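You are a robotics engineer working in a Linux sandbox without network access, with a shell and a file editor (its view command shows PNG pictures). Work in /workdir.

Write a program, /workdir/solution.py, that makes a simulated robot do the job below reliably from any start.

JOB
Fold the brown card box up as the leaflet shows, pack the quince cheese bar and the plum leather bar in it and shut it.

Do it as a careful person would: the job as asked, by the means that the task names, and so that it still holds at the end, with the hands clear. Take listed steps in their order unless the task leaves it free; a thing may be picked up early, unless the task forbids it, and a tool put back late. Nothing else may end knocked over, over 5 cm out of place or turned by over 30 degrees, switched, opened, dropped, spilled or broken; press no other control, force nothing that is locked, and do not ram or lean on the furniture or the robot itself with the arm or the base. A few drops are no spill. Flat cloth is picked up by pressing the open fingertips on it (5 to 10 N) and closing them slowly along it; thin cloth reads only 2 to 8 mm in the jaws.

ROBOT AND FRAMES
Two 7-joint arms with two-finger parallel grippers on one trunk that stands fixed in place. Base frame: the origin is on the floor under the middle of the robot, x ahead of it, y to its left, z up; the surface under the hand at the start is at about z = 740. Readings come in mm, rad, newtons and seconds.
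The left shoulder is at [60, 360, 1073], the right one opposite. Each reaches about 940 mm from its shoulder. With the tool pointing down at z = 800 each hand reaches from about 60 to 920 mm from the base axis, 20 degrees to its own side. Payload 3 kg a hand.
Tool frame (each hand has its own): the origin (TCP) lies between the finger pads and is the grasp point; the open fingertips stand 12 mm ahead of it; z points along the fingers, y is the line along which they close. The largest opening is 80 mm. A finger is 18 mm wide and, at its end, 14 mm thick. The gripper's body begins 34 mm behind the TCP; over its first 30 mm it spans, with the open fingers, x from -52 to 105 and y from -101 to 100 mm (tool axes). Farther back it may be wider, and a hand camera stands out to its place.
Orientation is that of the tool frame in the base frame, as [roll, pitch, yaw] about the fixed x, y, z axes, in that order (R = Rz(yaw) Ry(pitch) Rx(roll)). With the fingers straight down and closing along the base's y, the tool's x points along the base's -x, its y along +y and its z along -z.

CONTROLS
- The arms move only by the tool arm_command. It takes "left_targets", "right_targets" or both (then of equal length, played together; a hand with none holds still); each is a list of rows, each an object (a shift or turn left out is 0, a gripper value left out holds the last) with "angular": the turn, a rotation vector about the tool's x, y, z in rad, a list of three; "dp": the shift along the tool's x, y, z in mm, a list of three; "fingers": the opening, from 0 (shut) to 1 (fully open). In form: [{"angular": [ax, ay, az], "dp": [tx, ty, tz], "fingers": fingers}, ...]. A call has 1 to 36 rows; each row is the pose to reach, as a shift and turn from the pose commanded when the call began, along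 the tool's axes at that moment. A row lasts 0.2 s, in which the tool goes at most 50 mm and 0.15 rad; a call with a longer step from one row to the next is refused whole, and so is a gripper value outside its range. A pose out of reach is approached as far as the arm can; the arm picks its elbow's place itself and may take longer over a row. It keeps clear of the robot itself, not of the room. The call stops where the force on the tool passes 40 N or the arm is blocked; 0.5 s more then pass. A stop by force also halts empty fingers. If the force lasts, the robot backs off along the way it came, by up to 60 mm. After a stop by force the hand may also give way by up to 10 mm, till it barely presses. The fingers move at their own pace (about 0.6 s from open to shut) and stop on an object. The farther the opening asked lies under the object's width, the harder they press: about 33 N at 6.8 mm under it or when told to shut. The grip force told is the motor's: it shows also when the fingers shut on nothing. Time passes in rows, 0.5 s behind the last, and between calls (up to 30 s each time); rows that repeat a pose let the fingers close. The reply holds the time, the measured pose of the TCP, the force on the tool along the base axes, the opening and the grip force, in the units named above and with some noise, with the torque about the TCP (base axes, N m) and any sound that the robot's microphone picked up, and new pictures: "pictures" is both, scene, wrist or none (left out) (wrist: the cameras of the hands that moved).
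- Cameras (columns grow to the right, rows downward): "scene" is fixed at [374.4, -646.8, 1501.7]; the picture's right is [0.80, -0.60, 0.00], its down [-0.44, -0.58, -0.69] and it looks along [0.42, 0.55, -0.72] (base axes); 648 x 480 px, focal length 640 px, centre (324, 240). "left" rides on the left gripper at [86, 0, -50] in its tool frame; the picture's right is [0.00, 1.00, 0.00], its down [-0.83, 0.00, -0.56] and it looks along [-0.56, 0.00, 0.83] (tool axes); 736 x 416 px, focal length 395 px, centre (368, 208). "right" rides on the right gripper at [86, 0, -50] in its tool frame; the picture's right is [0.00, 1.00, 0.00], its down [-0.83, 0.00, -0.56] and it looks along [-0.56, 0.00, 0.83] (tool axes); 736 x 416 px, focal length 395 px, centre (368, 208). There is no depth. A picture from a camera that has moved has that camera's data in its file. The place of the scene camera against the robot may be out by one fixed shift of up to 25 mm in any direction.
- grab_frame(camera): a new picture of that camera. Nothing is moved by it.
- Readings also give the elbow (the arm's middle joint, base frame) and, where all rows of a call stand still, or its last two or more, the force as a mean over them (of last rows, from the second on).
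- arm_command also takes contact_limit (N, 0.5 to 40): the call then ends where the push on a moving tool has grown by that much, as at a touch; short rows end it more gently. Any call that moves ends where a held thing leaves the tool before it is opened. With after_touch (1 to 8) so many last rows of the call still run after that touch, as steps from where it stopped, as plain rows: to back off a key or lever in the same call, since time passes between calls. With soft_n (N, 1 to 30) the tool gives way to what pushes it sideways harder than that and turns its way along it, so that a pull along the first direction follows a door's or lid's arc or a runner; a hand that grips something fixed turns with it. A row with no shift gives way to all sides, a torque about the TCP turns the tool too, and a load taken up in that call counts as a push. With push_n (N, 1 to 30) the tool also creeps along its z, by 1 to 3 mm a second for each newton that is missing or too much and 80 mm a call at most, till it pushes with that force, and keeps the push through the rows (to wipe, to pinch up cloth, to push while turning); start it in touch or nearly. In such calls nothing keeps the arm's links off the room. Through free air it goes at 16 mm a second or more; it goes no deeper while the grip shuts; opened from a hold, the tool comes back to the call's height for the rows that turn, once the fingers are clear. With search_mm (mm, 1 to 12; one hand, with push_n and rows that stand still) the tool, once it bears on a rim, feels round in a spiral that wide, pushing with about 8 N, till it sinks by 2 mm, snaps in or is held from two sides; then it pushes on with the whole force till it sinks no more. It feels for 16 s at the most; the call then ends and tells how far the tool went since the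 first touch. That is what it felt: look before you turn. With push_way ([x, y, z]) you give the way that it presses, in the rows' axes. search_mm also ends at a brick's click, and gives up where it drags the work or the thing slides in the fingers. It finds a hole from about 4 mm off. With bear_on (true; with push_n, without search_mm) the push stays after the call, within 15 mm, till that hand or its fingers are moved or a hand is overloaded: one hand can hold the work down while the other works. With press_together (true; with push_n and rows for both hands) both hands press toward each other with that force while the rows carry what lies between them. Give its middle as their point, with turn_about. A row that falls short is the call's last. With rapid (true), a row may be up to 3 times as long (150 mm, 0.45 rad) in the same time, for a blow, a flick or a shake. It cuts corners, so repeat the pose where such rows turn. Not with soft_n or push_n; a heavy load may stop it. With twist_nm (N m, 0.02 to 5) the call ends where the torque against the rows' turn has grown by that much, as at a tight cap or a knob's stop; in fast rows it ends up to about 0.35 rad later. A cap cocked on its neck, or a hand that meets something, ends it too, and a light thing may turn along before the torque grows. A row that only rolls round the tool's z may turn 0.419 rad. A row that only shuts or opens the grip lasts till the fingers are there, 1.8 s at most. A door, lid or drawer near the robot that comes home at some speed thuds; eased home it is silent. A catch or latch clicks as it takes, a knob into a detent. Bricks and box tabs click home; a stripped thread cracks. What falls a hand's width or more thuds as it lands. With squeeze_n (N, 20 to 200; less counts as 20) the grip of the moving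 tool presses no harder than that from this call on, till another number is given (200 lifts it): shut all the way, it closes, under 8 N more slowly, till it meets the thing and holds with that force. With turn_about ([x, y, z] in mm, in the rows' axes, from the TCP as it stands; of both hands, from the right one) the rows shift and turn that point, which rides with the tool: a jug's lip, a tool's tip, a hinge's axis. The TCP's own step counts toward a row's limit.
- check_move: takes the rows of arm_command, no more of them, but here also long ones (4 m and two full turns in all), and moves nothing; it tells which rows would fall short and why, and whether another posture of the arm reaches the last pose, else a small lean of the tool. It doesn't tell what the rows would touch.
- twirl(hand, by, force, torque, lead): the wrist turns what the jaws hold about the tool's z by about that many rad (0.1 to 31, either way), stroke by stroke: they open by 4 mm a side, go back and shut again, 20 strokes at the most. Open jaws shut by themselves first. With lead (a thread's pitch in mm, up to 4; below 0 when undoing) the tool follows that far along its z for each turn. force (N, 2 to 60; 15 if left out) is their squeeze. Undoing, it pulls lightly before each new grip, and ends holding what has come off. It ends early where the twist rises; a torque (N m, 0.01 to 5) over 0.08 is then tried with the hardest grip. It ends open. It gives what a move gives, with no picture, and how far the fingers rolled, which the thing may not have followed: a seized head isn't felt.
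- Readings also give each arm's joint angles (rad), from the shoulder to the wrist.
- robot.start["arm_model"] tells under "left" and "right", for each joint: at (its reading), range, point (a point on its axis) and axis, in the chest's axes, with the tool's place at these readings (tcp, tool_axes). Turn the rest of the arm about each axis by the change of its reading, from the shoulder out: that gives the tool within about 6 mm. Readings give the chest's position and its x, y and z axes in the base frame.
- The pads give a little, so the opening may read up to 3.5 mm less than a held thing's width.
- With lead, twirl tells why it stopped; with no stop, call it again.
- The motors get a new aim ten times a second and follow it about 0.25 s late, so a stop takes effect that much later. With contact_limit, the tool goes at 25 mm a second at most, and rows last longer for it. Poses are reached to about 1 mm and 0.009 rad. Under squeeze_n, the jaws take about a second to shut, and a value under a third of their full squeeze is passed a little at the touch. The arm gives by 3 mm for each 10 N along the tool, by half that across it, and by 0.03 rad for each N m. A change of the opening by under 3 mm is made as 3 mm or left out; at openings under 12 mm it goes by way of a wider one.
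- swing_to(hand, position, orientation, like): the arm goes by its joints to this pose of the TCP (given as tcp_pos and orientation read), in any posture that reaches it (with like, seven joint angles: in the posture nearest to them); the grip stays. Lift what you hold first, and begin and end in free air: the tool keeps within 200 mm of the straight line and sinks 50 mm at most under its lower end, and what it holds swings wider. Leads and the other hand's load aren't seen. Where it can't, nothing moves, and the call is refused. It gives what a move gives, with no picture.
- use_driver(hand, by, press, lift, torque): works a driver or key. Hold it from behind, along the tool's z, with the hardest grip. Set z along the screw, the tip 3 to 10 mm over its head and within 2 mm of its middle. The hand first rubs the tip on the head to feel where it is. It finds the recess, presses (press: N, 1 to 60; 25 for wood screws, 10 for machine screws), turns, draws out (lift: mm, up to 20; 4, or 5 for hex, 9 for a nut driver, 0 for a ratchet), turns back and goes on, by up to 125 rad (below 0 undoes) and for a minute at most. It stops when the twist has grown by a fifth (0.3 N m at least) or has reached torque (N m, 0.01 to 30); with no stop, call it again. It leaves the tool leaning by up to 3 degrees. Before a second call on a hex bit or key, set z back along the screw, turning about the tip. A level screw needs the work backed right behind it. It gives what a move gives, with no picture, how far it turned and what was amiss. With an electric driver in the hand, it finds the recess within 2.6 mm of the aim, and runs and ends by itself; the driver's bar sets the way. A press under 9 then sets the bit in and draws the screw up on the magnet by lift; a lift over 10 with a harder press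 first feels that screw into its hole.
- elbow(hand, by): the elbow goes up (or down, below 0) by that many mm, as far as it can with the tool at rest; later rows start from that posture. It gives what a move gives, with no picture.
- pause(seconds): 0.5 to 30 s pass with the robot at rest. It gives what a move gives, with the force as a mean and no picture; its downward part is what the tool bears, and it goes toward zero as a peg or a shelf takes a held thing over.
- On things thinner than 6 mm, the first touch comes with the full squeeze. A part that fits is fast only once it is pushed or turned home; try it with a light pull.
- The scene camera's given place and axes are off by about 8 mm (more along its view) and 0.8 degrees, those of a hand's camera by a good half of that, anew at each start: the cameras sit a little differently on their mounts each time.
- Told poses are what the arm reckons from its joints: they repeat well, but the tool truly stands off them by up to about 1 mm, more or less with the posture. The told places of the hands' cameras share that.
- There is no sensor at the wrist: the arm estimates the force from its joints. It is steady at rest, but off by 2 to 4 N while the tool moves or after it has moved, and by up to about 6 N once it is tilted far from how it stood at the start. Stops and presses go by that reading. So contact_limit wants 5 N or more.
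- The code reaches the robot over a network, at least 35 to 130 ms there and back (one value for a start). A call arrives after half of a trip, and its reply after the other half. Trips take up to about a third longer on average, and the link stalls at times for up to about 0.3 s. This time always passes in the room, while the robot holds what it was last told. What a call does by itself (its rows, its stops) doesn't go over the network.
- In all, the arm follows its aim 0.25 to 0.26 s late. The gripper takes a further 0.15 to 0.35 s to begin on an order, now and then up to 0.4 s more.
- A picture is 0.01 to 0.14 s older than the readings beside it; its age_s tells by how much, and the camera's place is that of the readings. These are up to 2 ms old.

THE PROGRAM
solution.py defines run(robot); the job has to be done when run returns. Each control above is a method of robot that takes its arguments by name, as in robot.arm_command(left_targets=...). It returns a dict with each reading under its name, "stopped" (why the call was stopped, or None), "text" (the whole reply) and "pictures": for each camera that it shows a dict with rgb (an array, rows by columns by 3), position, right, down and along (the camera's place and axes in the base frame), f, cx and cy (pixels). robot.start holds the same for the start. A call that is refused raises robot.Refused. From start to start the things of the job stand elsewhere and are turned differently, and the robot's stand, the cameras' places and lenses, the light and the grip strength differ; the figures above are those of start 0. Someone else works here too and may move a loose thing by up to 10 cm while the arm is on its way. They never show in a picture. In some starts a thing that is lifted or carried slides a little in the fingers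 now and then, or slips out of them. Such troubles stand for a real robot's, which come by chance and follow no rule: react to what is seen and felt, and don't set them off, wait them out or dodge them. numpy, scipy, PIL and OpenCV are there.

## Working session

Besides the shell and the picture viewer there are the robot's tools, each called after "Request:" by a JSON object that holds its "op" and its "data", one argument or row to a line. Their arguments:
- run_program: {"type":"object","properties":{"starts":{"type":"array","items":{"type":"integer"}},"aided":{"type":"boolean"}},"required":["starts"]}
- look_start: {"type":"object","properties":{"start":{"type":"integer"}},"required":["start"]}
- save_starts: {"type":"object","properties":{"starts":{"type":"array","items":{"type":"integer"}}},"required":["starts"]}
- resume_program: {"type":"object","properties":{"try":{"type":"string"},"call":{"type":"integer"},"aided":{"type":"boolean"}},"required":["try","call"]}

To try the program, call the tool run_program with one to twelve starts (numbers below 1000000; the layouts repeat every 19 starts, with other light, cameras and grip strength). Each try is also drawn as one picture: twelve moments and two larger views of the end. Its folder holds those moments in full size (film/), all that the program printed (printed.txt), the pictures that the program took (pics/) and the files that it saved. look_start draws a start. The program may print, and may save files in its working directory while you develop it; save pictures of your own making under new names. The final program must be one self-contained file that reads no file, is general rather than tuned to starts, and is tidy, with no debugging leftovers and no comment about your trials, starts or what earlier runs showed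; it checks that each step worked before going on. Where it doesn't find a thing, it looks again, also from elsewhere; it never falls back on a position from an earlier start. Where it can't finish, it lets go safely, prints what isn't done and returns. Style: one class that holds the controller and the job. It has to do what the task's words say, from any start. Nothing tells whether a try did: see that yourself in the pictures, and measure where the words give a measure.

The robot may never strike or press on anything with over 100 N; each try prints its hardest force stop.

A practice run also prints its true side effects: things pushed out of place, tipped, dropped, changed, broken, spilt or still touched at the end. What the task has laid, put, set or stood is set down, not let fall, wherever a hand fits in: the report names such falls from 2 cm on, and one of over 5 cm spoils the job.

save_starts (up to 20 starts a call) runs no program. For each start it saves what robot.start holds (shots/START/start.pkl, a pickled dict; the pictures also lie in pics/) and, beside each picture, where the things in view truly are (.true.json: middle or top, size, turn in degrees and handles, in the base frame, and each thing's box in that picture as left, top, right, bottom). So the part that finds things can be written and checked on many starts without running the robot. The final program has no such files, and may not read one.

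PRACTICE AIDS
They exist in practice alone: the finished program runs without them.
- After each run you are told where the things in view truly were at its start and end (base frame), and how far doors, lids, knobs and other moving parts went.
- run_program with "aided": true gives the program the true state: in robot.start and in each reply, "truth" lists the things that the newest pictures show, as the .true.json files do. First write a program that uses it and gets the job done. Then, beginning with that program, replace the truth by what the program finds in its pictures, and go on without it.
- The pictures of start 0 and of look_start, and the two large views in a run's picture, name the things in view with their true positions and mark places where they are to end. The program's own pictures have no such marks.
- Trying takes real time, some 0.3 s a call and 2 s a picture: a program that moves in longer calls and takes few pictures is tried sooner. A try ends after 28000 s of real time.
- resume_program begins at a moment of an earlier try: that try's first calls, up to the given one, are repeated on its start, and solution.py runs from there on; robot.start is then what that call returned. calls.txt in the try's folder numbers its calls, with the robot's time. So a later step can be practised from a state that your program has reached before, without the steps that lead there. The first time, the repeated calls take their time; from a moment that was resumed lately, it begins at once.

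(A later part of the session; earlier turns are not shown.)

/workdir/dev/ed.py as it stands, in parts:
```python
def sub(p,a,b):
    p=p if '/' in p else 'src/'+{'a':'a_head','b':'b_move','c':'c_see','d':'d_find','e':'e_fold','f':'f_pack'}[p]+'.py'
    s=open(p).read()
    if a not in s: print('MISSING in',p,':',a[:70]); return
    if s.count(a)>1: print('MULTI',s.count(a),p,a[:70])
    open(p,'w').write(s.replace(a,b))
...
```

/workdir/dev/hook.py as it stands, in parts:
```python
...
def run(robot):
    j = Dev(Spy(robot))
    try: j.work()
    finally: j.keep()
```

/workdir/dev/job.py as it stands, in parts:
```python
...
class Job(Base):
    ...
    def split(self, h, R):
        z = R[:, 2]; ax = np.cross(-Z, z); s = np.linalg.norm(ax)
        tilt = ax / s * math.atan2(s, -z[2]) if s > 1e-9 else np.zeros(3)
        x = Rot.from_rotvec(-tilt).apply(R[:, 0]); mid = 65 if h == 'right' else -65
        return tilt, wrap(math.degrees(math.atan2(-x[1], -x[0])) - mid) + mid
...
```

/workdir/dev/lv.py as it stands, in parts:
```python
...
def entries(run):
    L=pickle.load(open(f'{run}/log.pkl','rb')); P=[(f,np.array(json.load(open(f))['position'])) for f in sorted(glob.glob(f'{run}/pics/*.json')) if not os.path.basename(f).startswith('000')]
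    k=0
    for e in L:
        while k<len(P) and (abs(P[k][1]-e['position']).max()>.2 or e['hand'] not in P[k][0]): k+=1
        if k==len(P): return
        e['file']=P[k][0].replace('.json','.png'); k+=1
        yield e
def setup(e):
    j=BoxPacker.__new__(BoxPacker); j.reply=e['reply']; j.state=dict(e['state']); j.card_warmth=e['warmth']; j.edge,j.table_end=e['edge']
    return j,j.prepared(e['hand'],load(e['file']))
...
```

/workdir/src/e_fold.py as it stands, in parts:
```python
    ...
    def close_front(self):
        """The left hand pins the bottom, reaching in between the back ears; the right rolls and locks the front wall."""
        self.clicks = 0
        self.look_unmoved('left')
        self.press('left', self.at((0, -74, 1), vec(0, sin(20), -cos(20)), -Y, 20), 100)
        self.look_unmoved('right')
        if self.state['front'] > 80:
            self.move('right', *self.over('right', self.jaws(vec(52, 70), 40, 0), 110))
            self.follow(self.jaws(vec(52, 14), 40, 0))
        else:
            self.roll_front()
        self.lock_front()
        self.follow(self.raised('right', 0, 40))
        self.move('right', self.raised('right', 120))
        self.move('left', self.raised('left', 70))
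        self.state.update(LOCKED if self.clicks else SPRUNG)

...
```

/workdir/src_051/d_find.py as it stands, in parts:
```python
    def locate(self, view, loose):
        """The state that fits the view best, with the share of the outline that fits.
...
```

```bash
cd /workdir && python3 - <<'E'
exec(open('dev/ed.py').read())
sub('b',"        self.clicks = 0\n","        self.clicks = 0\n        self.lid_pressed = False\n")
E
./build.sh dev && timeout 550 python3 dev/dry.py 0 520 | tail -30; diff src_051/f_pack.py src/f_pack.py
```

```text
1209 solution.py
   [fake call 4]  right LIMIT j7 [0.8, 0.64, -0.32, 1.28, 0.2, 1.25, 2.05] < find_everything survey survey hover
   [fake call 62]  right LOW 8 hand < step step <lambda> press_over
   [fake call 80]  right LIMIT j6 [1.98, 1.56, -0.72, 2.52, 0.89, -0.48, -0.43] < step step <lambda> bend_up
   [fake call 81]  right LIMIT j6 [1.98, 1.56, -0.72, 2.52, 0.89, -0.48, -0.43] < step <lambda> bend_up pinch
   [fake call 88]  right LOW 8 hand < step step <lambda> press_over
   [fake call 163]  GAP 24 cam-hand row 7 < step close_front roll_front follow
   [fake call 164]  GAP 27 cam-hand row 0 < step close_front roll_front follow
   [fake call 165]  GAP 30 cam-hand row 0 < step close_front lock_front follow
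   [fake call 166]  GAP 30 cam-hand row 0 < step step close_front follow
   [fake call 169]  GAP 30 cam-hand row 0 < step step rest hover
   [fake call 177]  left LIMIT j2 [-1.04, 1.64, 1.3, 2.19, 0.25, 0.45, -0.5] < fold_lid step step crease_back
   [fake call 187]  left LIMIT j7 [0.4, 0.46, 0.07, 2.1, -0.05, 0.59, 2.06] < fold_lid step step lay_lid_down
   [fake call 188]  left LIMIT j7 [0.37, 0.63, 0.05, 2.09, -0.07, 0.42, 2.03] < fold_lid step step lay_lid_down
   [fake call 189]  left LIMIT j7 [0.38, 0.64, 0.05, 2.09, -0.07, 0.41, 2.03] < fold_lid step step lay_lid_down
   [fake call 190]  left LIMIT j7 [0.35, 0.35, 0.07, 2.14, -0.04, 0.66, 2.01] < fold_lid step step lay_lid_down
   [fake call 247]  right LIMIT j2 [2.18, 1.73, -0.96, 2.57, 0.01, -0.3, 0.45] < step step <lambda> bend_up
   [fake call 248]  right LIMIT j2 [2.18, 1.73, -0.96, 2.57, 0.01, -0.3, 0.45] < step <lambda> bend_up pinch
The box is folded, packed and shut.
robot s 724.5999999999999 calls 337 cpu 26.513338383
35,36c35,38
<             self.move(hand, *self.over(hand, pose(place, 8, 0), 20 + clear), pose(place, 0, 0), squeeze_n=20)
<             self.move(hand, pose(place, 0, 55))
---
>             self.move(hand, *self.over(hand, pose(place, 9, 0), 20 + clear), squeeze_n=20)
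>             with contextlib.suppress(Hitch):
>                 self.move(hand, pose(place, 0, 0), stride=3, contact_limit=10)
>             self.move(hand, self.raised(hand, 0, 55))
100,101c102,103
<     def shut(self):
<         """The left hand swings the lid up; the right lowers it while the left turns the flap in."""
---
>     def raise_lid(self):
>         """The left hand swings the lid up over the tray by its flap, and keeps hold of it."""
105c107
<         def on_flap(t, opening, out=0):
---
>         def pose(t, opening, out=0):
109a112,119
>         self.move('left', *self.over('left', pose(0, 56, 55), 130 + 2 * back), pose(0, 56))
>         self.pinch('left', pose(0, 0))
>         self.move('left', *[pose(t, 0) for t in np.linspace(0, 1, 16)[1:]])
>         self.check_pinch('left')
>         self.state.update(back=86, lid=39, flap=52)
> 
>     def shut(self):
>         """The right hand lowers the lid while the left turns the flap in behind the front wall."""
126,130c136,140
<         self.move('left', *self.over('left', on_flap(0, 56, 55), 130 + 2 * back), on_flap(0, 56))
<         self.pinch('left', on_flap(0, 0))
<         self.move('left', *[on_flap(t, 0) for t in np.linspace(0, 1, 16)[1:]])
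<         self.check_pinch('left')
<         self.state.update(back=86, lid=39, flap=52)
---
>         self.lid_pressed = False
>         if wide_open := self.lid_gap() > 55:
>             self.raise_lid()
>         else:
>             self.rest('left')
134c144,146
<         self.move('left', *[on_flap(1, 40)] * 3, on_flap(1, 40, 60))
---
>         if wide_open:
>             grip, tool = self.aim['left']
>             self.move('left', *[(grip, tool, 40)] * 3, (grip - 60 * tool[:, 2], tool, 40))
136c148,150
<         self.move('left', on_flap(1, 40, 120), *self.over('left', guide(150, 150), 150), guide(112, 72))
---
>         if wide_open:
>             self.move('left', (grip - 120 * tool[:, 2], tool, 40))
>         self.move('left', *self.over('left', guide(150, 150), 150), guide(112, 72))
140c154
<         lower((3, 0, -3), 1.5)
---
>         lower((3, 0), 3)
143c157
<         self.state.update(back=88, lid=92, flap=87)
---
>         self.state.update(back=88, lid=91, flap=87)
146c160,162
<         self.press('left', self.at((0, 55, 49), -Z, Y, 50), 120)
---
>         """Pushes the lid's free end down level with the walls."""
>         self.move('left', *self.over('left', self.at((0, 55, 80), -Z, Y, 50), 120))
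>         self.move('left', *[self.at((0, 55, 49.5), -Z, Y)] * 2, stride=4)
147a164
>         self.lid_pressed = True
156,157c173,174
<         hand, tries = sight[0], 5
<         for _ in range(16):
---
>         hand, tries = sight[0], 7
>         for _ in range(22):
195,196c212
<                   lambda _: self.state['front'] > 80 and self.clicks, (66, -60, -180, 12),
<                   lambda: self.press_front() if self.state['front'] > 80 else self.roll_front())
---
>                   lambda _: self.state['front'] > 80 and self.clicks, (66, -60, -180, 12), self.close_front)
212c228
<         loose = {'back': range(0, 91, 6), 'lid': range(0, 97, 6), 'flap': (47, 87)}
---
>         loose = {'back': range(0, 91, 6), 'lid': range(0, 97, 6), 'flap': (10, 47, 87)}
214,215c230,233
<                   lambda _: self.lid_gap() < 7, (90, 190, 0, 12),
<                   lambda: self.press_lid() if self.lid_gap() < 15 else self.shut())
---
>                   lambda _: self.lid_pressed and self.lid_gap() < 7, (90, 190, 0, 12),
>                   lambda: self.press_lid() if self.lid_gap() < 9 else self.shut())
>         if self.state['flap'] < 28:
>             raise Stuck('the flap is not tucked in')
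```

```bash
cd /workdir && cat dev/lv.py; echo ------; cat dev/vt.py; echo -----; cat dev/dry.py
```

```text
"""offline access to the pictures of a run"""
import sys,json,pickle,glob,os; sys.path.insert(0,'/workdir/dev')
from rect import load
exec(''.join(open(f).read() for f in sorted(glob.glob('/workdir/src/[a-f]_*.py'))))
def entries(run):
    L=pickle.load(open(f'{run}/log.pkl','rb')); P=[(f,np.array(json.load(open(f))['position'])) for f in sorted(glob.glob(f'{run}/pics/*.json')) if not os.path.basename(f).startswith('000')]
    k=0
    for e in L:
        while k<len(P) and (abs(P[k][1]-e['position']).max()>.2 or e['hand'] not in P[k][0]): k+=1
        if k==len(P): return
        e['file']=P[k][0].replace('.json','.png'); k+=1
        yield e
def setup(e):
    j=BoxPacker.__new__(BoxPacker); j.reply=e['reply']; j.state=dict(e['state']); j.card_warmth=e['warmth']; j.edge,j.table_end=e['edge']
    return j,j.prepared(e['hand'],load(e['file']))
def overlay(j,view,state):
    im=np.clip(view['rgb']*(0.5+0.5*view['seen'][...,None]),0,255).astype(np.uint8).copy()
    n,p,nr=j.contour(view,state)
    if len(n):
        px=j.project(view,carried(state,n,p),state); off=j.edge_offsets(view,px,nr,3)
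        for q,o in zip(px,off): cv2.circle(im,(int(round(q[0])),int(round(q[1]))),1,(0,255,0) if abs(o)<1.5 else (255,0,0),-1)
    return im
if __name__=='__main__':
    ims=[]
    for a in sys.argv[1:]:
        run,ns=a.split(':'); E={e['n']:e for e in entries(glob.glob(f'/workdir/runs/{run.replace("_","_start")}')[0])}
        for n in ns.split(','):
            e=E[int(n)]; j,v=setup(e); im=overlay(j,v,e.get('result',e['state'])) if e['state'] else v['rgb'].astype(np.uint8)
            cv2.putText(im,f'{run}:{n}',(5,20),0,.6,(255,255,0),2); ims.append(im)
    ims+=[ims[0]*0]*(len(ims)%2)
    cv2.imwrite('/workdir/pics/a.png',np.vstack([np.hstack(ims[k:k+2]) for k in range(0,len(ims),2)])[...,::-1])
------
import sys,json,pickle,time; sys.path.insert(0,'/workdir/dev')
from rect import load
exec(open('/workdir/src/a_head.py').read()+'''
class V:
    def measured(self, hand):
        return vec(*self.reply[hand + '_tcp_pos']), Rotation.from_euler('xyz', self.reply[hand + '_orientation']).as_matrix()
'''+open('/workdir/src/c_see.py').read())
def overlay(j,view,state):
    im=np.clip(view['rgb']*(0.5+0.5*view['seen'][...,None]),0,255).astype(np.uint8).copy()
    n,p,nr=j.contour(view,state)
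    if len(n):
        px=j.project(view,carried(state,n,p),state); off=j.edge_offsets(view,px,nr,3)
        for q,o in zip(px,off): cv2.circle(im,(int(round(q[0])),int(round(q[1]))),1,(0,255,0) if abs(o)<1.5 else (255,0,0),-1)
    return im
if __name__=='__main__':
    ims=[]
    for i in range(19):
        s=pickle.load(open(f'shots/{i}/start.pkl','rb')); j=V(); j.reply=s; j.state={'x':700,'y':-200,'yaw':0}; j.card_warmth={'left':.12,'right':.12}
        v=j.prepared('right',s['pictures']['right']); t0=time.time()
        st=j.search(v,j.state); t1=time.time()
        sp={'x':30,'y':30,'yaw':10}; sp.update({('right',k):4 if k<3 else .5 for k in range(6)})
        st2,share=j.fit([v],st,sp); t2=time.time()
        b=[t for t in json.load(open(f'shots/{i}/pics/000_right.true.json'))['things'] if t['name']=='brown card box'][0]
        m=j.silhouette(v,st2)*v['seen']>0; w=np.median(v['warmth'][m])
        fl=j.from_above(v,v['warmth'],np.arange(430,500,5.),np.arange(-400,-100,5.),0); tb=v['warmth'][150:290,620:700]
        print(i,'d %.1f %.1f %.1f'%(st2['x']-b['centre'][0],st2['y']-b['centre'][1],wrap(st2['yaw']-b['yaw']-180)),'share %.2f'%share,'w %.3f floor %.3f tab %.3f'%(w,np.median(fl[fl!=0]) if (fl!=0).any() else 9,np.median(tb)),np.round([st2['right',k] for k in range(6)],1),'%.2f %.2f'%(t1-t0,t2-t1))
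        ims.append(overlay(j,v,st2))
    cv2.imwrite('pics/a.png',np.vstack([np.hstack([ims[a],ims[b]]) for a,b in ((1,3),(6,9),(10,15))])[...,::-1])
-----
"""dry run: kinematic fake + synthetic pictures drawn from the controller's own belief"""
import sys, os, json, numpy as np, cv2, time
sys.path.insert(0,'/workdir/dev'); import kin
os.makedirs('/tmp/dry',exist_ok=True); os.chdir('/tmp/dry')
G={}; exec(compile(open('/workdir/solution.py').read(),'solution.py','exec'),G); globals().update({k:v for k,v in G.items() if not k.startswith('__')})
start=int(sys.argv[1]); E=float(sys.argv[2]); END=430
class F(kin.Fake):
    def reply(s,text=''):
        r=super().reply(text); r.pop('truth',None)
        for h in kin.ARM:
            if s.o[h]<1: r[h+"_opening"]=47.8 if s.sq==20 else 9.4 if "crease_back" in [f.name for f in __import__("traceback").extract_stack()] else 2.6
        if 'lock_front' in [f.name for f in __import__('traceback').extract_stack()]: r['text']+='\nclick click'
        return r
    sq=200
    def arm_command(s,**kw):
        s.sq=kw.get('squeeze_n',s.sq)
        for h in kin.ARM:
            last=np.zeros(3); lr=kin.Rot.identity()
            for w in kw.get(h+'_targets',[]):
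                d=np.array(w['dp']); r=kin.Rot.from_rotvec(w['angular'])
                assert np.linalg.norm(d-last)<=50 and (lr.inv()*r).magnitude()<=.15,(w,last)
                last,lr=d,r
        import io,contextlib,traceback
        b=io.StringIO()
        with contextlib.redirect_stdout(b): r=super().arm_command(**kw)
        if b.getvalue(): print(b.getvalue().rstrip(),'<',' '.join(f.name for f in traceback.extract_stack()[-8:-4]))
        return r
    def grab_frame(s,camera):
        p,R=s.pose[camera]; j=s.job
        shot=dict(position=p+R@vec(86,0,-50),right=R@Y,down=R@vec(-.8275,0,-.5615),along=R@vec(-.5615,0,.8275),f=395.,cx=368.,cy=208.,hand=camera)
        img=np.zeros((416,736,3),np.uint8); img[:]=(120,120,120)
        def poly(P,c):
            px,d=j.project(shot,np.array(P,float),{'n':0},depth=True)
            if d.min()>25: cv2.fillPoly(img,[np.round(px*16).astype(np.int32)],c,cv2.LINE_AA,shift=4)
        for x in np.arange(E,E+600,50):
            for y in np.arange(END,-800,-50): poly([(x,y,740),(x+51,y,740),(x+51,y-51,740),(x,y-51,740)],(90,120,150))
        st=j.state if j.edge else s.box
        fs=j.faces(st); fs.sort(key=lambda f:-np.linalg.norm(f.mean(0)-shot['position']))
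        for f in fs:
            n=unit(np.cross(f[1]-f[0],f[-1]-f[0])); k=.75+.25*abs(n@unit(vec(.3,.4,.8)))
            poly(f,tuple(int(k*v) for v in (175,150,120)))
        for name,c in zip(BARS,((230,170,40),(120,50,130))):
            b=s.bars[name]=dict(j.bars.get(name,s.bars[name])) if getattr(j,'touched',0) else s.bars[name]
            P=vec(*[(x,y,z) for x in (-54.5,54.5) for y in (-23.5,23.5) for z in (1,20)])@spin(Z,b['yaw']).T+vec(b['x'],b['y'],740)
            px,d=j.project(shot,P,{'n':0},depth=True)
            if d.min()>25 and j.lid_gap()>20: cv2.fillConvexPoly(img,cv2.convexHull(np.round(px*16).astype(np.int32)),c,cv2.LINE_AA,shift=4)
        s.n+=1; cv2.imwrite('%03d.png'%s.n,img[...,::-1])
        del shot['hand']; return {'pictures':{camera:dict(shot,rgb=img)}}
f=F(start); T={t['name']:t for t in f.truth}; f.start.pop('truth')
b=T['brown card box']; f.box={'x':b['centre'][0],'y':b['centre'][1],'yaw':wrap(b['yaw']-180)}
f.bars={n:{'x':T[n]['centre'][0],'y':T[n]['centre'][1],'yaw':T[n]['yaw']} for n in BARS}
class D(Dev):
    def carry_bar(self,name,*a): super().carry_bar(name,*a); f.bars[name]=dict(self.bars[name])
    def rake(self,bar):
        super().rake(bar)
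        for n in BARS:
            if self.bars.get(n) is bar: f.bars[n]=dict(bar)
    def ear_angle(self,view,ear): super().ear_angle(view,ear); return self.state.get(ear,0)
f.job=D(Spy(f)); t=time.process_time(); f.job.work(); print('robot s',f.t,'calls',f.n,'cpu',time.process_time()-t)
```

```bash
cd /workdir && cat > dev/flapchk.py <<'E'
import sys; sys.argv=sys.argv[:1]
exec(open('/workdir/dev/lv.py').read().split("if __name__")[0])
from multiprocessing import Pool
def one(run):
    out=[]
    for e in entries(run):
        if e.get('loose') and 'lid' in e['loose']:
            j,v=setup(e)
            loose={'back': range(0, 91, 6), 'lid': range(0, 97, 6), 'flap': (10, 47, 87)}
            st,sh=j.locate(v,loose); t=e['truth'] or {}
            out.append('%s n%d sh%.2f '%(run[-13:],e['n'],sh)+' '.join('%s %.0f(was %.0f, true %.0f)'%(k,st[k],e['result'][k],t.get(k,-99)) for k in loose))
    return out
if __name__=='__main__':
    runs=sorted(glob.glob('/workdir/runs/051_*')+glob.glob('/workdir/runs/048_*'))
    with Pool(4) as p:
        for o in p.map(one,runs): print('\n'.join(o))
E
nproc; timeout 570 python3 dev/flapchk.py
```

```text
2
/048_start192 n410 sh0.95 back 1(was 1, true 4) lid 3(was 2, true -1) flap 17(was 46, true 46)
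/048_start192 n417 sh0.96 back 1(was 1, true 4) lid 3(was 3, true -1) flap 17(was 45, true 46)
/048_start192 n440 sh0.99 back 89(was 89, true 88) lid 89(was 89, true 91) flap 87(was 87, true 89)
/048_start213 n336 sh0.96 back 1(was 2, true 4) lid 3(was 2, true -1) flap 16(was 46, true 46)
/048_start213 n343 sh0.95 back 1(was 1, true 4) lid 3(was 3, true -1) flap 18(was 45, true 46)
/048_start213 n367 sh0.97 back 88(was 88, true 88) lid 90(was 90, true 93) flap 87(was 87, true 86)
/048_start236 n339 sh0.96 back 1(was 1, true 4) lid 3(was 2, true -1) flap 17(was 45, true 46)
/048_start236 n346 sh0.95 back 1(was 1, true 4) lid 3(was 2, true -2) flap 17(was 45, true 46)
/048_start236 n369 sh0.98 back 89(was 89, true 88) lid 89(was 89, true 94) flap 87(was 87, true 86)
/048_start256 n355 sh0.96 back 1(was 1, true 4) lid 4(was 3, true -1) flap 17(was 46, true 46)
/048_start256 n362 sh0.96 back 0(was 0, true 4) lid 4(was 3, true -1) flap 18(was 45, true 46)
/048_start256 n385 sh0.98 back 89(was 89, true 88) lid 95(was 95, true 94) flap 47(was 47, true 86)
/048_start276 n330 sh0.96 back 1(was 1, true 4) lid 3(was 3, true -1) flap 16(was 44, true 46)
/048_start276 n337 sh0.96 back 1(was 1, true 4) lid 4(was 3, true -1) flap 17(was 44, true 46)
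/048_start276 n361 sh0.96 back 89(was 89, true 89) lid 89(was 89, true 92) flap 87(was 87, true 88)
/048_start296 n343 sh0.99 back 2(was 2, true 4) lid 2(was 2, true -1) flap 46(was 46, true 46)
/048_start296 n350 sh0.96 back 1(was 1, true 4) lid 3(was 3, true -1) flap 16(was 45, true 46)
/048_start296 n374 sh0.98 back 89(was 89, true 88) lid 89(was 89, true 93) flap 87(was 87, true 86)
/048_start316 n382 sh0.96 back 0(was 1, true 3) lid 3(was 3, true -1) flap 18(was 45, true 47)
/048_start316 n389 sh0.96 back 0(was 1, true 3) lid 3(was 3, true -1) flap 18(was 45, true 47)
/048_start316 n414 sh0.98 back 89(was 89, true 88) lid 90(was 90, true 93) flap 87(was 87, true 87)
/048_start338 n344 sh0.99 back 1(was 1, true 4) lid 3(was 3, true -1) flap 45(was 45, true 46)
/048_start338 n351 sh0.98 back 1(was 1, true 4) lid 4(was 4, true -1) flap 45(was 45, true 46)
/048_start338 n373 sh0.97 back 89(was 89, true 89) lid 97(was 97, true 90) flap 47(was 47, true 89)
/048_start358 n365 sh0.95 back -0(was -0, true 3) lid 4(was 4, true -1) flap 16(was 45, true 47)
/048_start358 n372 sh0.96 back 0(was 1, true 4) lid 3(was 2, true -1) flap 18(was 45, true 47)
/048_start358 n396 sh0.99 back 89(was 89, true 89) lid 90(was 90, true 92) flap 87(was 87, true 88)
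/048_start378 n334 sh0.96 back -1(was -0, true 3) lid 4(was 3, true -1) flap 17(was 46, true 46)
/048_start378 n341 sh0.99 back 0(was 0, true 3) lid 2(was 2, true -1) flap 46(was 46, true 46)
/048_start378 n366 sh0.98 back 89(was 89, true 88) lid 90(was 90, true 93) flap 87(was 87, true 87)
/048_start398 n351 sh0.95 back 1(was 1, true 3) lid 3(was 2, true -1) flap 17(was 46, true 47)
/048_start398 n358 sh0.96 back 1(was 1, true 4) lid 3(was 3, true -1) flap 18(was 45, true 47)
/048_start398 n383 sh0.99 back 90(was 90, true 89) lid 89(was 89, true 92) flap 87(was 87, true 88)

051_start1007 n378 sh0.96 back 1(was 1, true 3) lid 3(was 2, true -1) flap 17(was 45, true 47)
051_start1007 n385 sh0.96 back 1(was 1, true 4) lid 3(was 2, true -1) flap 18(was 44, true 47)
051_start1007 n409 sh0.98 back 90(was 90, true 89) lid 89(was 89, true 93) flap 87(was 87, true 87)
051_start1027 n344 sh0.96 back 1(was 1, true 4) lid 3(was 3, true -1) flap 17(was 46, true 47)
051_start1027 n351 sh0.96 back -0(was -0, true 4) lid 4(was 4, true -1) flap 18(was 46, true 47)
051_start1027 n374 sh0.98 back 89(was 89, true 87) lid 89(was 89, true 90) flap 87(was 87, true 89)
051_start1048 n330 sh0.96 back -0(was 1, true 3) lid 4(was 2, true -1) flap 18(was 47, true 46)
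051_start1048 n337 sh0.95 back 0(was 0, true 3) lid 3(was 3, true -1) flap 19(was 46, true 46)
051_start1048 n360 sh0.97 back 89(was 89, true 88) lid 90(was 90, true 93) flap 87(was 87, true 87)
051_start1069 n396 sh0.96 back 0(was 0, true 3) lid 4(was 3, true -1) flap 18(was 45, true 46)
051_start1069 n403 sh0.95 back -0(was -0, true 4) lid 4(was 4, true -1) flap 19(was 45, true 46)
051_start1069 n426 sh0.96 back 90(was 90, true 87) lid 89(was 89, true 93) flap 87(was 87, true 86)
051_start1089 n342 sh0.95 back 1(was 1, true 4) lid 3(was 3, true -1) flap 18(was 47, true 46)
051_start1089 n349 sh0.95 back 1(was 1, true 4) lid 4(was 3, true -1) flap 18(was 46, true 46)
051_start1089 n372 sh0.99 back 90(was 90, true 89) lid 88(was 88, true 93) flap 87(was 87, true 87)
051_start1115 n338 sh0.96 back 0(was 1, true 4) lid 3(was 3, true -1) flap 16(was 46, true 46)
051_start1115 n345 sh0.96 back -0(was 0, true 4) lid 4(was 3, true -1) flap 17(was 45, true 46)
051_start1115 n368 sh0.98 back 89(was 89, true 88) lid 90(was 90, true 94) flap 87(was 87, true 86)
051_start1135 n349 sh0.96 back -0(was 0, true 3) lid 4(was 3, true -1) flap 16(was 46, true 46)
051_start1135 n356 sh0.96 back -0(was 0, true 4) lid 4(was 3, true -1) flap 17(was 46, true 46)
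051_start1135 n379 sh0.97 back 89(was 89, true 88) lid 90(was 90, true 94) flap 87(was 87, true 85)
051_start1152 n339 sh0.96 back 1(was 0, true 3) lid 3(was 3, true -1) flap 17(was 45, true 47)
051_start1152 n346 sh0.96 back 1(was 1, true 4) lid 3(was 3, true -1) flap 17(was 45, true 47)
051_start1152 n370 sh0.97 back 89(was 89, true 88) lid 90(was 90, true 94) flap 87(was 87, true 86)

051_start1180 n330 sh0.96 back 0(was 1, true 3) lid 3(was 2, true -1) flap 17(was 46, true 46)
051_start1180 n337 sh0.96 back 0(was 1, true 3) lid 3(was 2, true -1) flap 17(was 45, true 46)
051_start1180 n360 sh0.99 back 89(was 89, true 89) lid 89(was 89, true 90) flap 87(was 87, true 90)
051_start1201 n345 sh0.96 back 0(was 1, true 3) lid 3(was 2, true -1) flap 18(was 46, true 47)
051_start1201 n352 sh0.96 back 1(was 1, true 4) lid 2(was 2, true -1) flap 19(was 45, true 46)
051_start1201 n375 sh0.98 back 90(was 90, true 88) lid 89(was 89, true 92) flap 87(was 87, true 88)
/051_start406 n357 sh0.96 back 1(was 1, true 3) lid 3(was 2, true -1) flap 17(was 45, true 47)
/051_start406 n364 sh0.96 back 1(was 1, true 4) lid 2(was 2, true -1) flap 17(was 45, true 47)
/051_start406 n387 sh0.98 back 89(was 89, true 89) lid 89(was 89, true 92) flap 87(was 87, true 89)
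```

Request:
{"op": "run_program", "data": {
  "starts": [1338,1358,1378,1398,1421,1441,1462,1480,1482,1504,1525,1552],
  "aided": true
}}

```text
start 1338: the program ran to its end; ended at 860 s after 387 calls; force stops 2, the hardest at 40 N; side effects: none; picture: runs/054_start1338/film.png
truly, at the start (base frame, mm): brown card box middle [699.0, -195.0, 741.0], turned 180.0 degrees; quince cheese bar middle [585.0, 155.0, 750.0], turned 87.0 degrees; brown card box inside top [699.0, -196.0, 743.0], turned 180.0 degrees; plum leather bar middle [702.0, 111.0, 750.0], turned 79.0 degrees; brown card box right side middle [584.0, -194.0, 741.0], turned to 0.0 degrees (shut 90.0, open 0.0); brown card box right back ear middle [583.0, -304.0, 741.0], turned to 0.0 degrees (shut 90.0, open 0.0); brown card box right front ear middle [585.0, -81.0, 741.0], turned to -0.0 degrees (shut 90.0, open 0.0); brown card box back wall middle [699.0, -305.0, 741.0], turned to -0.0 degrees (shut 90.0, open 0.0); brown card box right lid wing middle [592.0, -413.0, 741.0], turned to 0.0 degrees (shut 90.0, open 0.0); brown card box front wall middle [700.0, -84.0, 741.0], turned to -0.0 degrees (shut 90.0, open 0.0); brown card box wall top middle [700.0, -56.0, 741.0], turned to -0.0 degrees (shut 90.0, open 0.0); brown card box inner wall middle [700.0, -30.0, 741.0], turned to 0.0 degrees (shut 90.0, open 0.0); brown card box lid middle [698.0, -411.0, 741.0], turned to 0.0 degrees (shut 90.0, open 0.0); brown card box left side middle [815.0, -195.0, 741.0], turned to 0.0 degrees (shut 90.0, open 0.0); brown card box left back ear middle [814.0, -306.0, 741.0], turned to 0.0 degrees (shut 90.0, open 0.0); brown card box left front ear middle [816.0,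 -83.0, 741.0], turned to -0.0 degrees (shut 90.0, open 0.0)
truly, at the end (base frame, mm): brown card box wall top middle [609.0, 285.0, 790.0], turned to 78.4 degrees (shut 90.0, open 0.0); brown card box front wall middle [609.0, 288.0, 766.0], turned to 89.5 degrees (shut 90.0, open 0.0); brown card box inner wall middle [609.0, 281.0, 767.0], turned to 100.6 degrees (shut 90.0, open 0.0); brown card box lid flap middle [609.0, 277.0, 768.0], turned to 86.3 degrees (shut 90.0, open 0.0); brown card box lid middle [611.0, 194.0, 788.0], turned to 93.4 degrees (shut 90.0, open 0.0); brown card box right lid wing middle [525.0, 195.0, 770.0], turned to 92.2 degrees (shut 90.0, open 0.0); brown card box right side middle [519.0, 199.0, 766.0], turned to 89.3 degrees (shut 90.0, open 0.0); brown card box left lid wing middle [697.0, 200.0, 770.0], turned to 92.7 degrees (shut 90.0, open 0.0); brown card box left side middle [703.0, 204.0, 766.0], turned to 89.4 degrees (shut 90.0, open 0.0); brown card box back wall middle [614.0, 114.0, 766.0], turned to 87.4 degrees (shut 90.0, open 0.0); leaflet middle [995.0, -297.0, 873.0], turned -86.0 degrees
truly, parts that move: brown card box right side turns from 90 (shut) to 0 (open) degrees: 0 at the start, 0 to 151.4 on the way, 89.3 at the end; brown card box right back ear turns from 90 (shut) to 0 (open) degrees: 0 at the start, -47.2 to 147 on the way, 89.5 at the end; brown card box right front ear turns from 90 (shut) to 0 (open) degrees: -0 at the start, -47.3 to 147 on the way, 89.6 at the end; brown card box back wall turns from 90 (shut) to 0 (open) degrees: -0 at the start, -0.4 to 90.5 on the way, 87.4 at the end; brown card box right lid wing turns from 90 (shut) to 0 (open) degrees: 0 at the start, 0 to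 155.7 on the way, 92.2 at the end; brown card box front wall turns from 90 (shut) to 0 (open) degrees: -0 at the start, -0.5 to 90.7 on the way, 89.5 at the end; brown card box wall top turns from 90 (shut) to 0 (open) degrees: -0 at the start, -0.1 to 97.8 on the way, 78.4 at the end; brown card box inner wall turns from 90 (shut) to 0 (open) degrees: 0 at the start, 0 to 114.5 on the way, 100.6 at the end
While a side does not stand: the right hand was stopped: stopped in row 16 (right hand): the force on the tool passed its limit at 40 N (the readings are from after the stop); the commanded pose is now the measured one
The box is folded, packed and shut.

start 1358: the program ran to its end; ended at 864 s after 397 calls; force stops 1, the hardest at 40 N; side effects: none; picture: runs/054_start1358/film.png
truly, at the start (base frame, mm): brown card box middle [701.0, -274.0, 741.0], turned 148.0 degrees; quince cheese bar middle [710.0, -15.0, 750.0], turned -58.0 degrees; brown card box inside top [700.0, -275.0, 743.0], turned 148.0 degrees; plum leather bar middle [911.0, -126.0, 750.0], turned -66.0 degrees; brown card box right lid wing middle [496.0, -405.0, 741.0], turned to 0.0 degrees (shut 90.0, open 0.0); brown card box right back ear middle [545.0, -307.0, 741.0], turned to 0.0 degrees (shut 90.0, open 0.0); brown card box lid middle [587.0, -458.0, 741.0], turned to 0.0 degrees (shut 90.0, open 0.0); brown card box back wall middle [643.0, -368.0, 741.0], turned to -0.0 degrees (shut 90.0, open 0.0); brown card box lid flap middle [534.0, -544.0, 741.0], turned to 0.0 degrees (shut 90.0, open 0.0); brown card box right side middle [603.0, -213.0, 741.0], turned to 0.0 degrees (shut 90.0, open 0.0); brown card box left lid wing middle [675.0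, -516.0, 741.0], turned to 0.0 degrees (shut 90.0, open 0.0); brown card box left back ear middle [741.0, -428.0, 741.0], turned to 0.0 degrees (shut 90.0, open 0.0); brown card box right front ear middle [662.0, -118.0, 741.0], turned to -0.0 degrees (shut 90.0, open 0.0); brown card box left side middle [800.0, -335.0, 741.0], turned to 0.0 degrees (shut 90.0, open 0.0); brown card box front wall middle [760.0, -180.0, 741.0], turned to -0.0 degrees (shut 90.0, open 0.0); brown card box wall top middle [774.0, -157.0, 741.0], turned to -0.0 degrees (shut 90.0, open 0.0)
truly, at the end (base frame, mm): brown card box wall top middle [618.0, 279.0, 790.0], turned to 79.1 degrees (shut 90.0, open 0.0); brown card box front wall middle [618.0, 282.0, 766.0], turned to 89.5 degrees (shut 90.0, open 0.0); brown card box inner wall middle [618.0, 275.0, 767.0], turned to 99.9 degrees (shut 90.0, open 0.0); brown card box lid flap middle [618.0, 271.0, 768.0], turned to 87.5 degrees (shut 90.0, open 0.0); brown card box lid middle [618.0, 189.0, 788.0], turned to 92.4 degrees (shut 90.0, open 0.0); brown card box right lid wing middle [532.0, 193.0, 770.0], turned to 94.5 degrees (shut 90.0, open 0.0); brown card box right side middle [526.0, 196.0, 766.0], turned to 89.3 degrees (shut 90.0, open 0.0); brown card box left side middle [709.0, 195.0, 766.0], turned to 89.3 degrees (shut 90.0, open 0.0); brown card box back wall middle [617.0, 108.0, 766.0], turned to 88.4 degrees (shut 90.0, open 0.0)
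truly, parts that move: brown card box right lid wing turns from 90 (shut) to 0 (open) degrees: 0 at the start, 0 to 159.3 on the way, 94.5 at the end; brown card box right back ear turns from 90 (shut) to 0 (open) degrees: 0 at the start, -40.1 to 146.8 on the way, 89.5 at the end; brown card box lid turns from 90 (shut) to 0 (open) degrees: 0 at the start, -2.3 to 92.4 on the way, 92.4 at the end; brown card box back wall turns from 90 (shut) to 0 (open) degrees: -0 at the start, -0.3 to 90.6 on the way, 88.4 at the end; brown card box lid flap turns from 90 (shut) to 0 (open) degrees: 0 at the start, 0 to 109 on the way, 87.5 at the end; brown card box right side turns from 90 (shut) to 0 (open) degrees: 0 at the start, 0 to 149.5 on the way, 89.3 at the end; brown card box left lid wing turns from 90 (shut) to 0 (open) degrees: 0 at the start, 0 to 157.2 on the way, 93.2 at the end; brown card box left back ear turns from 90 (shut) to 0 (open) degrees: 0 at the start, -44.2 to 147.7 on the way, 89.5 at the end
While a wing is not bent: the right hand was stopped: stopped in row 1 (right hand): the force on the tool passed its limit at 40 N (the readings are from after the stop); the commanded pose is now the measured one
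The box is folded, packed and shut.

start 1378: the program ran to its end; ended at 957 s after 427 calls; force stops 4, the hardest at 40 N; side effects: none; picture: runs/054_start1378/film.png
truly, at the start (base frame, mm): brown card box middle [691.0, -227.0, 741.0], turned -158.0 degrees; quince cheese bar middle [692.0, 91.0, 750.0], turned -135.0 degrees; brown card box inside top [692.0, -229.0, 743.0], turned -158.0 degrees; plum leather bar middle [870.0, 74.0, 750.0], turned 106.0 degrees; brown card box right side middle [584.0, -270.0, 741.0], turned to 0.0 degrees (shut 90.0, open 0.0); brown card box right back ear middle [625.0, -372.0, 741.0], turned to 0.0 degrees (shut 90.0, open 0.0); brown card box right front ear middle [542.0, -166.0, 741.0], turned to -0.0 degrees (shut 90.0, open 0.0); brown card box front wall middle [650.0, -124.0, 741.0], turned to -0.0 degrees (shut 90.0, open 0.0); brown card box back wall middle [732.0, -330.0, 741.0], turned to -0.0 degrees (shut 90.0, open 0.0); brown card box wall top middle [640.0, -99.0, 741.0], turned to -0.0 degrees (shut 90.0, open 0.0); brown card box right lid wing middle [674.0, -470.0, 741.0], turned to 0.0 degrees (shut 90.0, open 0.0); brown card box inner wall middle [630.0, -74.0, 741.0], turned to 0.0 degrees (shut 90.0, open 0.0); brown card box lid middle [771.0, -428.0, 741.0], turned to 0.0 degrees (shut 90.0, open 0.0); brown card box left side middle [799.0, -184.0, 741.0], turned to 0.0 degrees (shut 90.0, open 0.0); brown card box left back ear middle [839.0, -287.0, 741.0], turned to 0.0 degrees (shut 90.0, open 0.0); brown card box left front ear middle [757.0, -80.0, 741.0], turned to -0.0 degrees (shut 90.0, open 0.0)
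truly, at the end (base frame, mm): brown card box wall top middle [612.0, 283.0, 790.0], turned to 82.1 degrees (shut 90.0, open 0.0); brown card box front wall middle [612.0, 286.0, 766.0], turned to 89.4 degrees (shut 90.0, open 0.0); brown card box inner wall middle [612.0, 279.0, 767.0], turned to 97.0 degrees (shut 90.0, open 0.0); brown card box lid flap middle [612.0, 275.0, 768.0], turned to 86.4 degrees (shut 90.0, open 0.0); brown card box lid middle [613.0, 192.0, 788.0], turned to 93.3 degrees (shut 90.0, open 0.0); brown card box right lid wing middle [526.0, 194.0, 770.0], turned to 91.9 degrees (shut 90.0, open 0.0); brown card box right side middle [521.0, 199.0, 766.0], turned to 89.3 degrees (shut 90.0, open 0.0); brown card box left side middle [704.0, 200.0, 766.0], turned to 89.6 degrees (shut 90.0, open 0.0); brown card box back wall middle [613.0, 112.0, 766.0], turned to 87.4 degrees (shut 90.0, open 0.0); leaflet middle [1004.0, -303.0, 873.0], turned -73.0 degrees
truly, parts that move: brown card box right side turns from 90 (shut) to 0 (open) degrees: 0 at the start, 0 to 149 on the way, 89.3 at the end; brown card box right back ear turns from 90 (shut) to 0 (open) degrees: 0 at the start, -37.7 to 147.1 on the way, 89.6 at the end; brown card box right front ear turns from 90 (shut) to 0 (open) degrees: -0 at the start, -37.8 to 146.9 on the way, 89.6 at the end; brown card box front wall turns from 90 (shut) to 0 (open) degrees: -0 at the start, -0.2 to 90.7 on the way, 89.4 at the end; brown card box back wall turns from 90 (shut) to 0 (open) degrees: -0 at the start, -1.6 to 90.5 on the way, 87.4 at the end; brown card box wall top turns from 90 (shut) to 0 (open) degrees: -0 at the start, -0.1 to 98.1 on the way, 82.1 at the end; brown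 card box right lid wing turns from 90 (shut) to 0 (open) degrees: 0 at the start, 0 to 155.5 on the way, 91.9 at the end; brown card box inner wall turns from 90 (shut) to 0 (open) degrees: 0 at the start, 0 to 110.3 on the way, 97 at the end
While a side does not stand: the right hand fell short
While letting go, the right hand fell short
While a side does not stand: the right hand was stopped: stopped in row 9 (right hand): the force on the tool passed its limit at 40 N (the readings are from after the stop); the commanded pose is now the measured one
While a side does not stand: the right hand was stopped: stopped in row 10 (right hand): the force on the tool passed its limit at 40 N (the readings are from after the stop); the commanded pose is now the measured one
While a side does not stand: the right hand was stopped: stopped in row 10 (right hand): the force on the tool passed its limit at 40 N (the readings are from after the stop); the commanded pose is now the measured one
While a side does not stand: the right hand was stopped: stopped in row 32 (right hand): the force on the tool passed its limit at 40 N (the readings are from after the stop); the commanded pose is now the measured one
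The box is folded, packed and shut.

start 1398: the program ran to its end; ended at 854 s after 389 calls; force stops 0; side effects: none; picture: runs/054_start1398/film.png
truly, at the start (base frame, mm): brown card box middle [674.0, -275.0, 741.0], turned -173.0 degrees; quince cheese bar middle [681.0, 17.0, 750.0], turned -25.0 degrees; brown card box inside top [674.0, -277.0, 743.0], turned -173.0 degrees; plum leather bar middle [819.0, 15.0, 750.0], turned 47.0 degrees; brown card box right back ear middle [573.0, -398.0, 741.0], turned to 0.0 degrees (shut 90.0, open 0.0); brown card box right side middle [559.0, -289.0, 741.0], turned to 0.0 degrees (shut 90.0, open 0.0); brown card box back wall middle [687.0, -385.0, 741.0], turned to -0.0 degrees (shut 90.0, open 0.0); brown card box right lid wing middle [595.0, -506.0, 741.0], turned to 0.0 degrees (shut 90.0, open 0.0); brown card box lid middle [700.0, -490.0, 741.0], turned to 0.0 degrees (shut 90.0, open 0.0); brown card box right front ear middle [546.0, -177.0, 741.0], turned to -0.0 degrees (shut 90.0, open 0.0); brown card box left back ear middle [802.0, -371.0, 741.0], turned to 0.0 degrees (shut 90.0, open 0.0); brown card box front wall middle [661.0, -165.0, 741.0], turned to -0.0 degrees (shut 90.0, open 0.0); brown card box left side middle [789.0, -261.0, 741.0], turned to 0.0 degrees (shut 90.0, open 0.0); brown card box left lid wing middle [805.0, -480.0, 741.0], turned to 0.0 degrees (shut 90.0, open 0.0); brown card box lid flap middle [712.0, -590.0, 741.0], turned to 0.0 degrees (shut 90.0, open 0.0); brown card box wall top middle [657.0, -138.0, 741.0], turned to -0.0 degrees (shut 90.0, open 0.0)
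truly, at the end (base frame, mm): brown card box wall top middle [614.0, 283.0, 790.0], turned to 80.6 degrees (shut 90.0, open 0.0); brown card box front wall middle [614.0, 286.0, 766.0], turned to 89.5 degrees (shut 90.0, open 0.0); brown card box inner wall middle [614.0, 279.0, 767.0], turned to 98.4 degrees (shut 90.0, open 0.0); brown card box lid flap middle [614.0, 274.0, 767.0], turned to 86.3 degrees (shut 90.0, open 0.0); brown card box lid middle [615.0, 192.0, 788.0], turned to 93.4 degrees (shut 90.0, open 0.0); brown card box right lid wing middle [529.0, 194.0, 770.0], turned to 92.5 degrees (shut 90.0, open 0.0); brown card box right side middle [523.0, 198.0, 766.0], turned to 89.4 degrees (shut 90.0, open 0.0); brown card box left side middle [707.0, 200.0, 766.0], turned to 89.5 degrees (shut 90.0, open 0.0); brown card box back wall middle [616.0, 112.0, 766.0], turned to 87.4 degrees (shut 90.0, open 0.0)
truly, parts that move: brown card box right back ear turns from 90 (shut) to 0 (open) degrees: 0 at the start, -45.2 to 147 on the way, 89.6 at the end; brown card box right side turns from 90 (shut) to 0 (open) degrees: 0 at the start, 0 to 150.8 on the way, 89.4 at the end; brown card box back wall turns from 90 (shut) to 0 (open) degrees: -0 at the start, -0.2 to 90.5 on the way, 87.4 at the end; brown card box right lid wing turns from 90 (shut) to 0 (open) degrees: 0 at the start, 0 to 156.5 on the way, 92.5 at the end; brown card box lid turns from 90 (shut) to 0 (open) degrees: 0 at the start, -2.4 to 93.4 on the way, 93.4 at the end; brown card box right front ear turns from 90 (shut) to 0 (open) degrees: -0 at the start, -45.3 to 147 on the way, 89.6 at the end; brown card box left back ear turns from 90 (shut) to 0 (open) degrees: 0 at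 the start, -27.9 to 147.7 on the way, 89.4 at the end; brown card box front wall turns from 90 (shut) to 0 (open) degrees: -0 at the start, -1.7 to 90.8 on the way, 89.5 at the end
The box is folded, packed and shut.

start 1421: the program ran to its end; ended at 985 s after 454 calls; force stops 3, the hardest at 40 N; side effects: none; picture: runs/054_start1421/film.png
truly, at the start (base frame, mm): brown card box middle [716.0, -325.0, 741.0], turned 177.0 degrees; quince cheese bar middle [699.0, 141.0, 750.0], turned -130.0 degrees; brown card box inside top [716.0, -327.0, 743.0], turned 177.0 degrees; plum leather bar middle [646.0, -64.0, 750.0], turned 0.0 degrees; brown card box right side middle [601.0, -319.0, 741.0], turned to 0.0 degrees (shut 90.0, open 0.0); brown card box right back ear middle [595.0, -429.0, 741.0], turned to 0.0 degrees (shut 90.0, open 0.0); brown card box right front ear middle [607.0, -206.0, 741.0], turned to -0.0 degrees (shut 90.0, open 0.0); brown card box back wall middle [710.0, -436.0, 741.0], turned to -0.0 degrees (shut 90.0, open 0.0); brown card box right lid wing middle [599.0, -538.0, 741.0], turned to 0.0 degrees (shut 90.0, open 0.0); brown card box front wall middle [722.0, -214.0, 741.0], turned to -0.0 degrees (shut 90.0, open 0.0); brown card box wall top middle [724.0, -187.0, 741.0], turned to -0.0 degrees (shut 90.0, open 0.0); brown card box lid middle [705.0, -541.0, 741.0], turned to 0.0 degrees (shut 90.0, open 0.0); brown card box inner wall middle [725.0, -160.0, 741.0], turned to 0.0 degrees (shut 90.0, open 0.0); brown card box left side middle [832.0, -331.0, 741.0], turned to 0.0 degrees (shut 90.0, open 0.0); brown card box left back ear middle [826.0, -441.0, 741.0], turned to 0.0 degrees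 (shut 90.0, open 0.0); brown card box left front ear middle [838.0, -219.0, 741.0], turned to -0.0 degrees (shut 90.0, open 0.0)
truly, at the end (base frame, mm): brown card box middle [614.0, 348.0, 741.0], turned -165.0 degrees; quince cheese bar middle [582.0, 317.0, 753.0], turned -74.0 degrees; brown card box inside top [614.0, 347.0, 743.0], turned -165.0 degrees; plum leather bar middle [652.0, 337.0, 753.0], turned -74.0 degrees; brown card box lid flap middle [632.0, 279.0, 956.0], turned to 14.4 degrees (shut 90.0, open 0.0); brown card box wall top middle [592.0, 429.0, 790.0], turned to 79.1 degrees (shut 90.0, open 0.0); brown card box lid middle [639.0, 253.0, 859.0], turned to 51.3 degrees (shut 90.0, open 0.0); brown card box left lid wing middle [717.0, 293.0, 858.0], turned to 94.0 degrees (shut 90.0, open 0.0); brown card box right lid wing middle [550.0, 248.0, 858.0], turned to 87.7 degrees (shut 90.0, open 0.0); brown card box inner wall middle [593.0, 425.0, 767.0], turned to 99.9 degrees (shut 90.0, open 0.0); brown card box front wall middle [591.0, 432.0, 766.0], turned to 89.5 degrees (shut 90.0, open 0.0); brown card box left side middle [701.0, 372.0, 766.0], turned to 91.6 degrees (shut 90.0, open 0.0); brown card box right side middle [526.0, 324.0, 766.0], turned to 90.6 degrees (shut 90.0, open 0.0); brown card box right back ear middle [574.0, 250.0, 765.0], turned to 87.6 degrees (shut 90.0, open 0.0); brown card box back wall middle [640.0, 250.0, 760.0], turned to 51.4 degrees (shut 90.0, open 0.0); leaflet middle [1008.0, -380.0, 873.0], turned -77.0 degrees
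truly, parts that move: brown card box right side turns from 90 (shut) to 0 (open) degrees: 0 at the start, 0 to 149.1 on the way, 90.6 at the end; brown card box right back ear turns from 90 (shut) to 0 (open) degrees: 0 at the start, -38 to 146.6 on the way, 87.6 at the end; brown card box right front ear turns from 90 (shut) to 0 (open) degrees: -0 at the start, -38.1 to 147 on the way, 89.6 at the end; brown card box back wall turns from 90 (shut) to 0 (open) degrees: -0 at the start, -0.5 to 90.5 on the way, 51.4 at the end; brown card box right lid wing turns from 90 (shut) to 0 (open) degrees: 0 at the start, 0 to 157.4 on the way, 87.7 at the end; brown card box front wall turns from 90 (shut) to 0 (open) degrees: -0 at the start, -2.1 to 90.9 on the way, 89.5 at the end; brown card box wall top turns from 90 (shut) to 0 (open) degrees: -0 at the start, -0.1 to 98 on the way, 79.1 at the end; brown card box lid turns from 90 (shut) to 0 (open) degrees: 0 at the start, -2.5 to 89.1 on the way, 51.3 at the end
While a side does not stand: the right hand was stopped: stopped in row 32 (right hand): the force on the tool passed its limit at 40 N (the readings are from after the stop); the commanded pose is now the measured one
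While the box is not shut: the right hand fell short
While the box is not shut: the right hand fell short
While letting go, the right hand fell short
While the box is not shut: the right hand was stopped: stopped in row 14 (right hand): the force on the tool passed its limit at 40 N (the readings are from after the stop); the commanded pose is now the measured one
While the box is not shut: the right hand was stopped: stopped in row 14 (right hand): the force on the tool passed its limit at 40 N (the readings are from after the stop); the commanded pose is now the measured one
Given up: the box cannot be made out. Not done: packing and shutting

start 1441: the program ran to its end; ended at 1055 s after 708 calls; force stops 5, the hardest at 45 N; side effects: none; picture: runs/054_start1441/film.png
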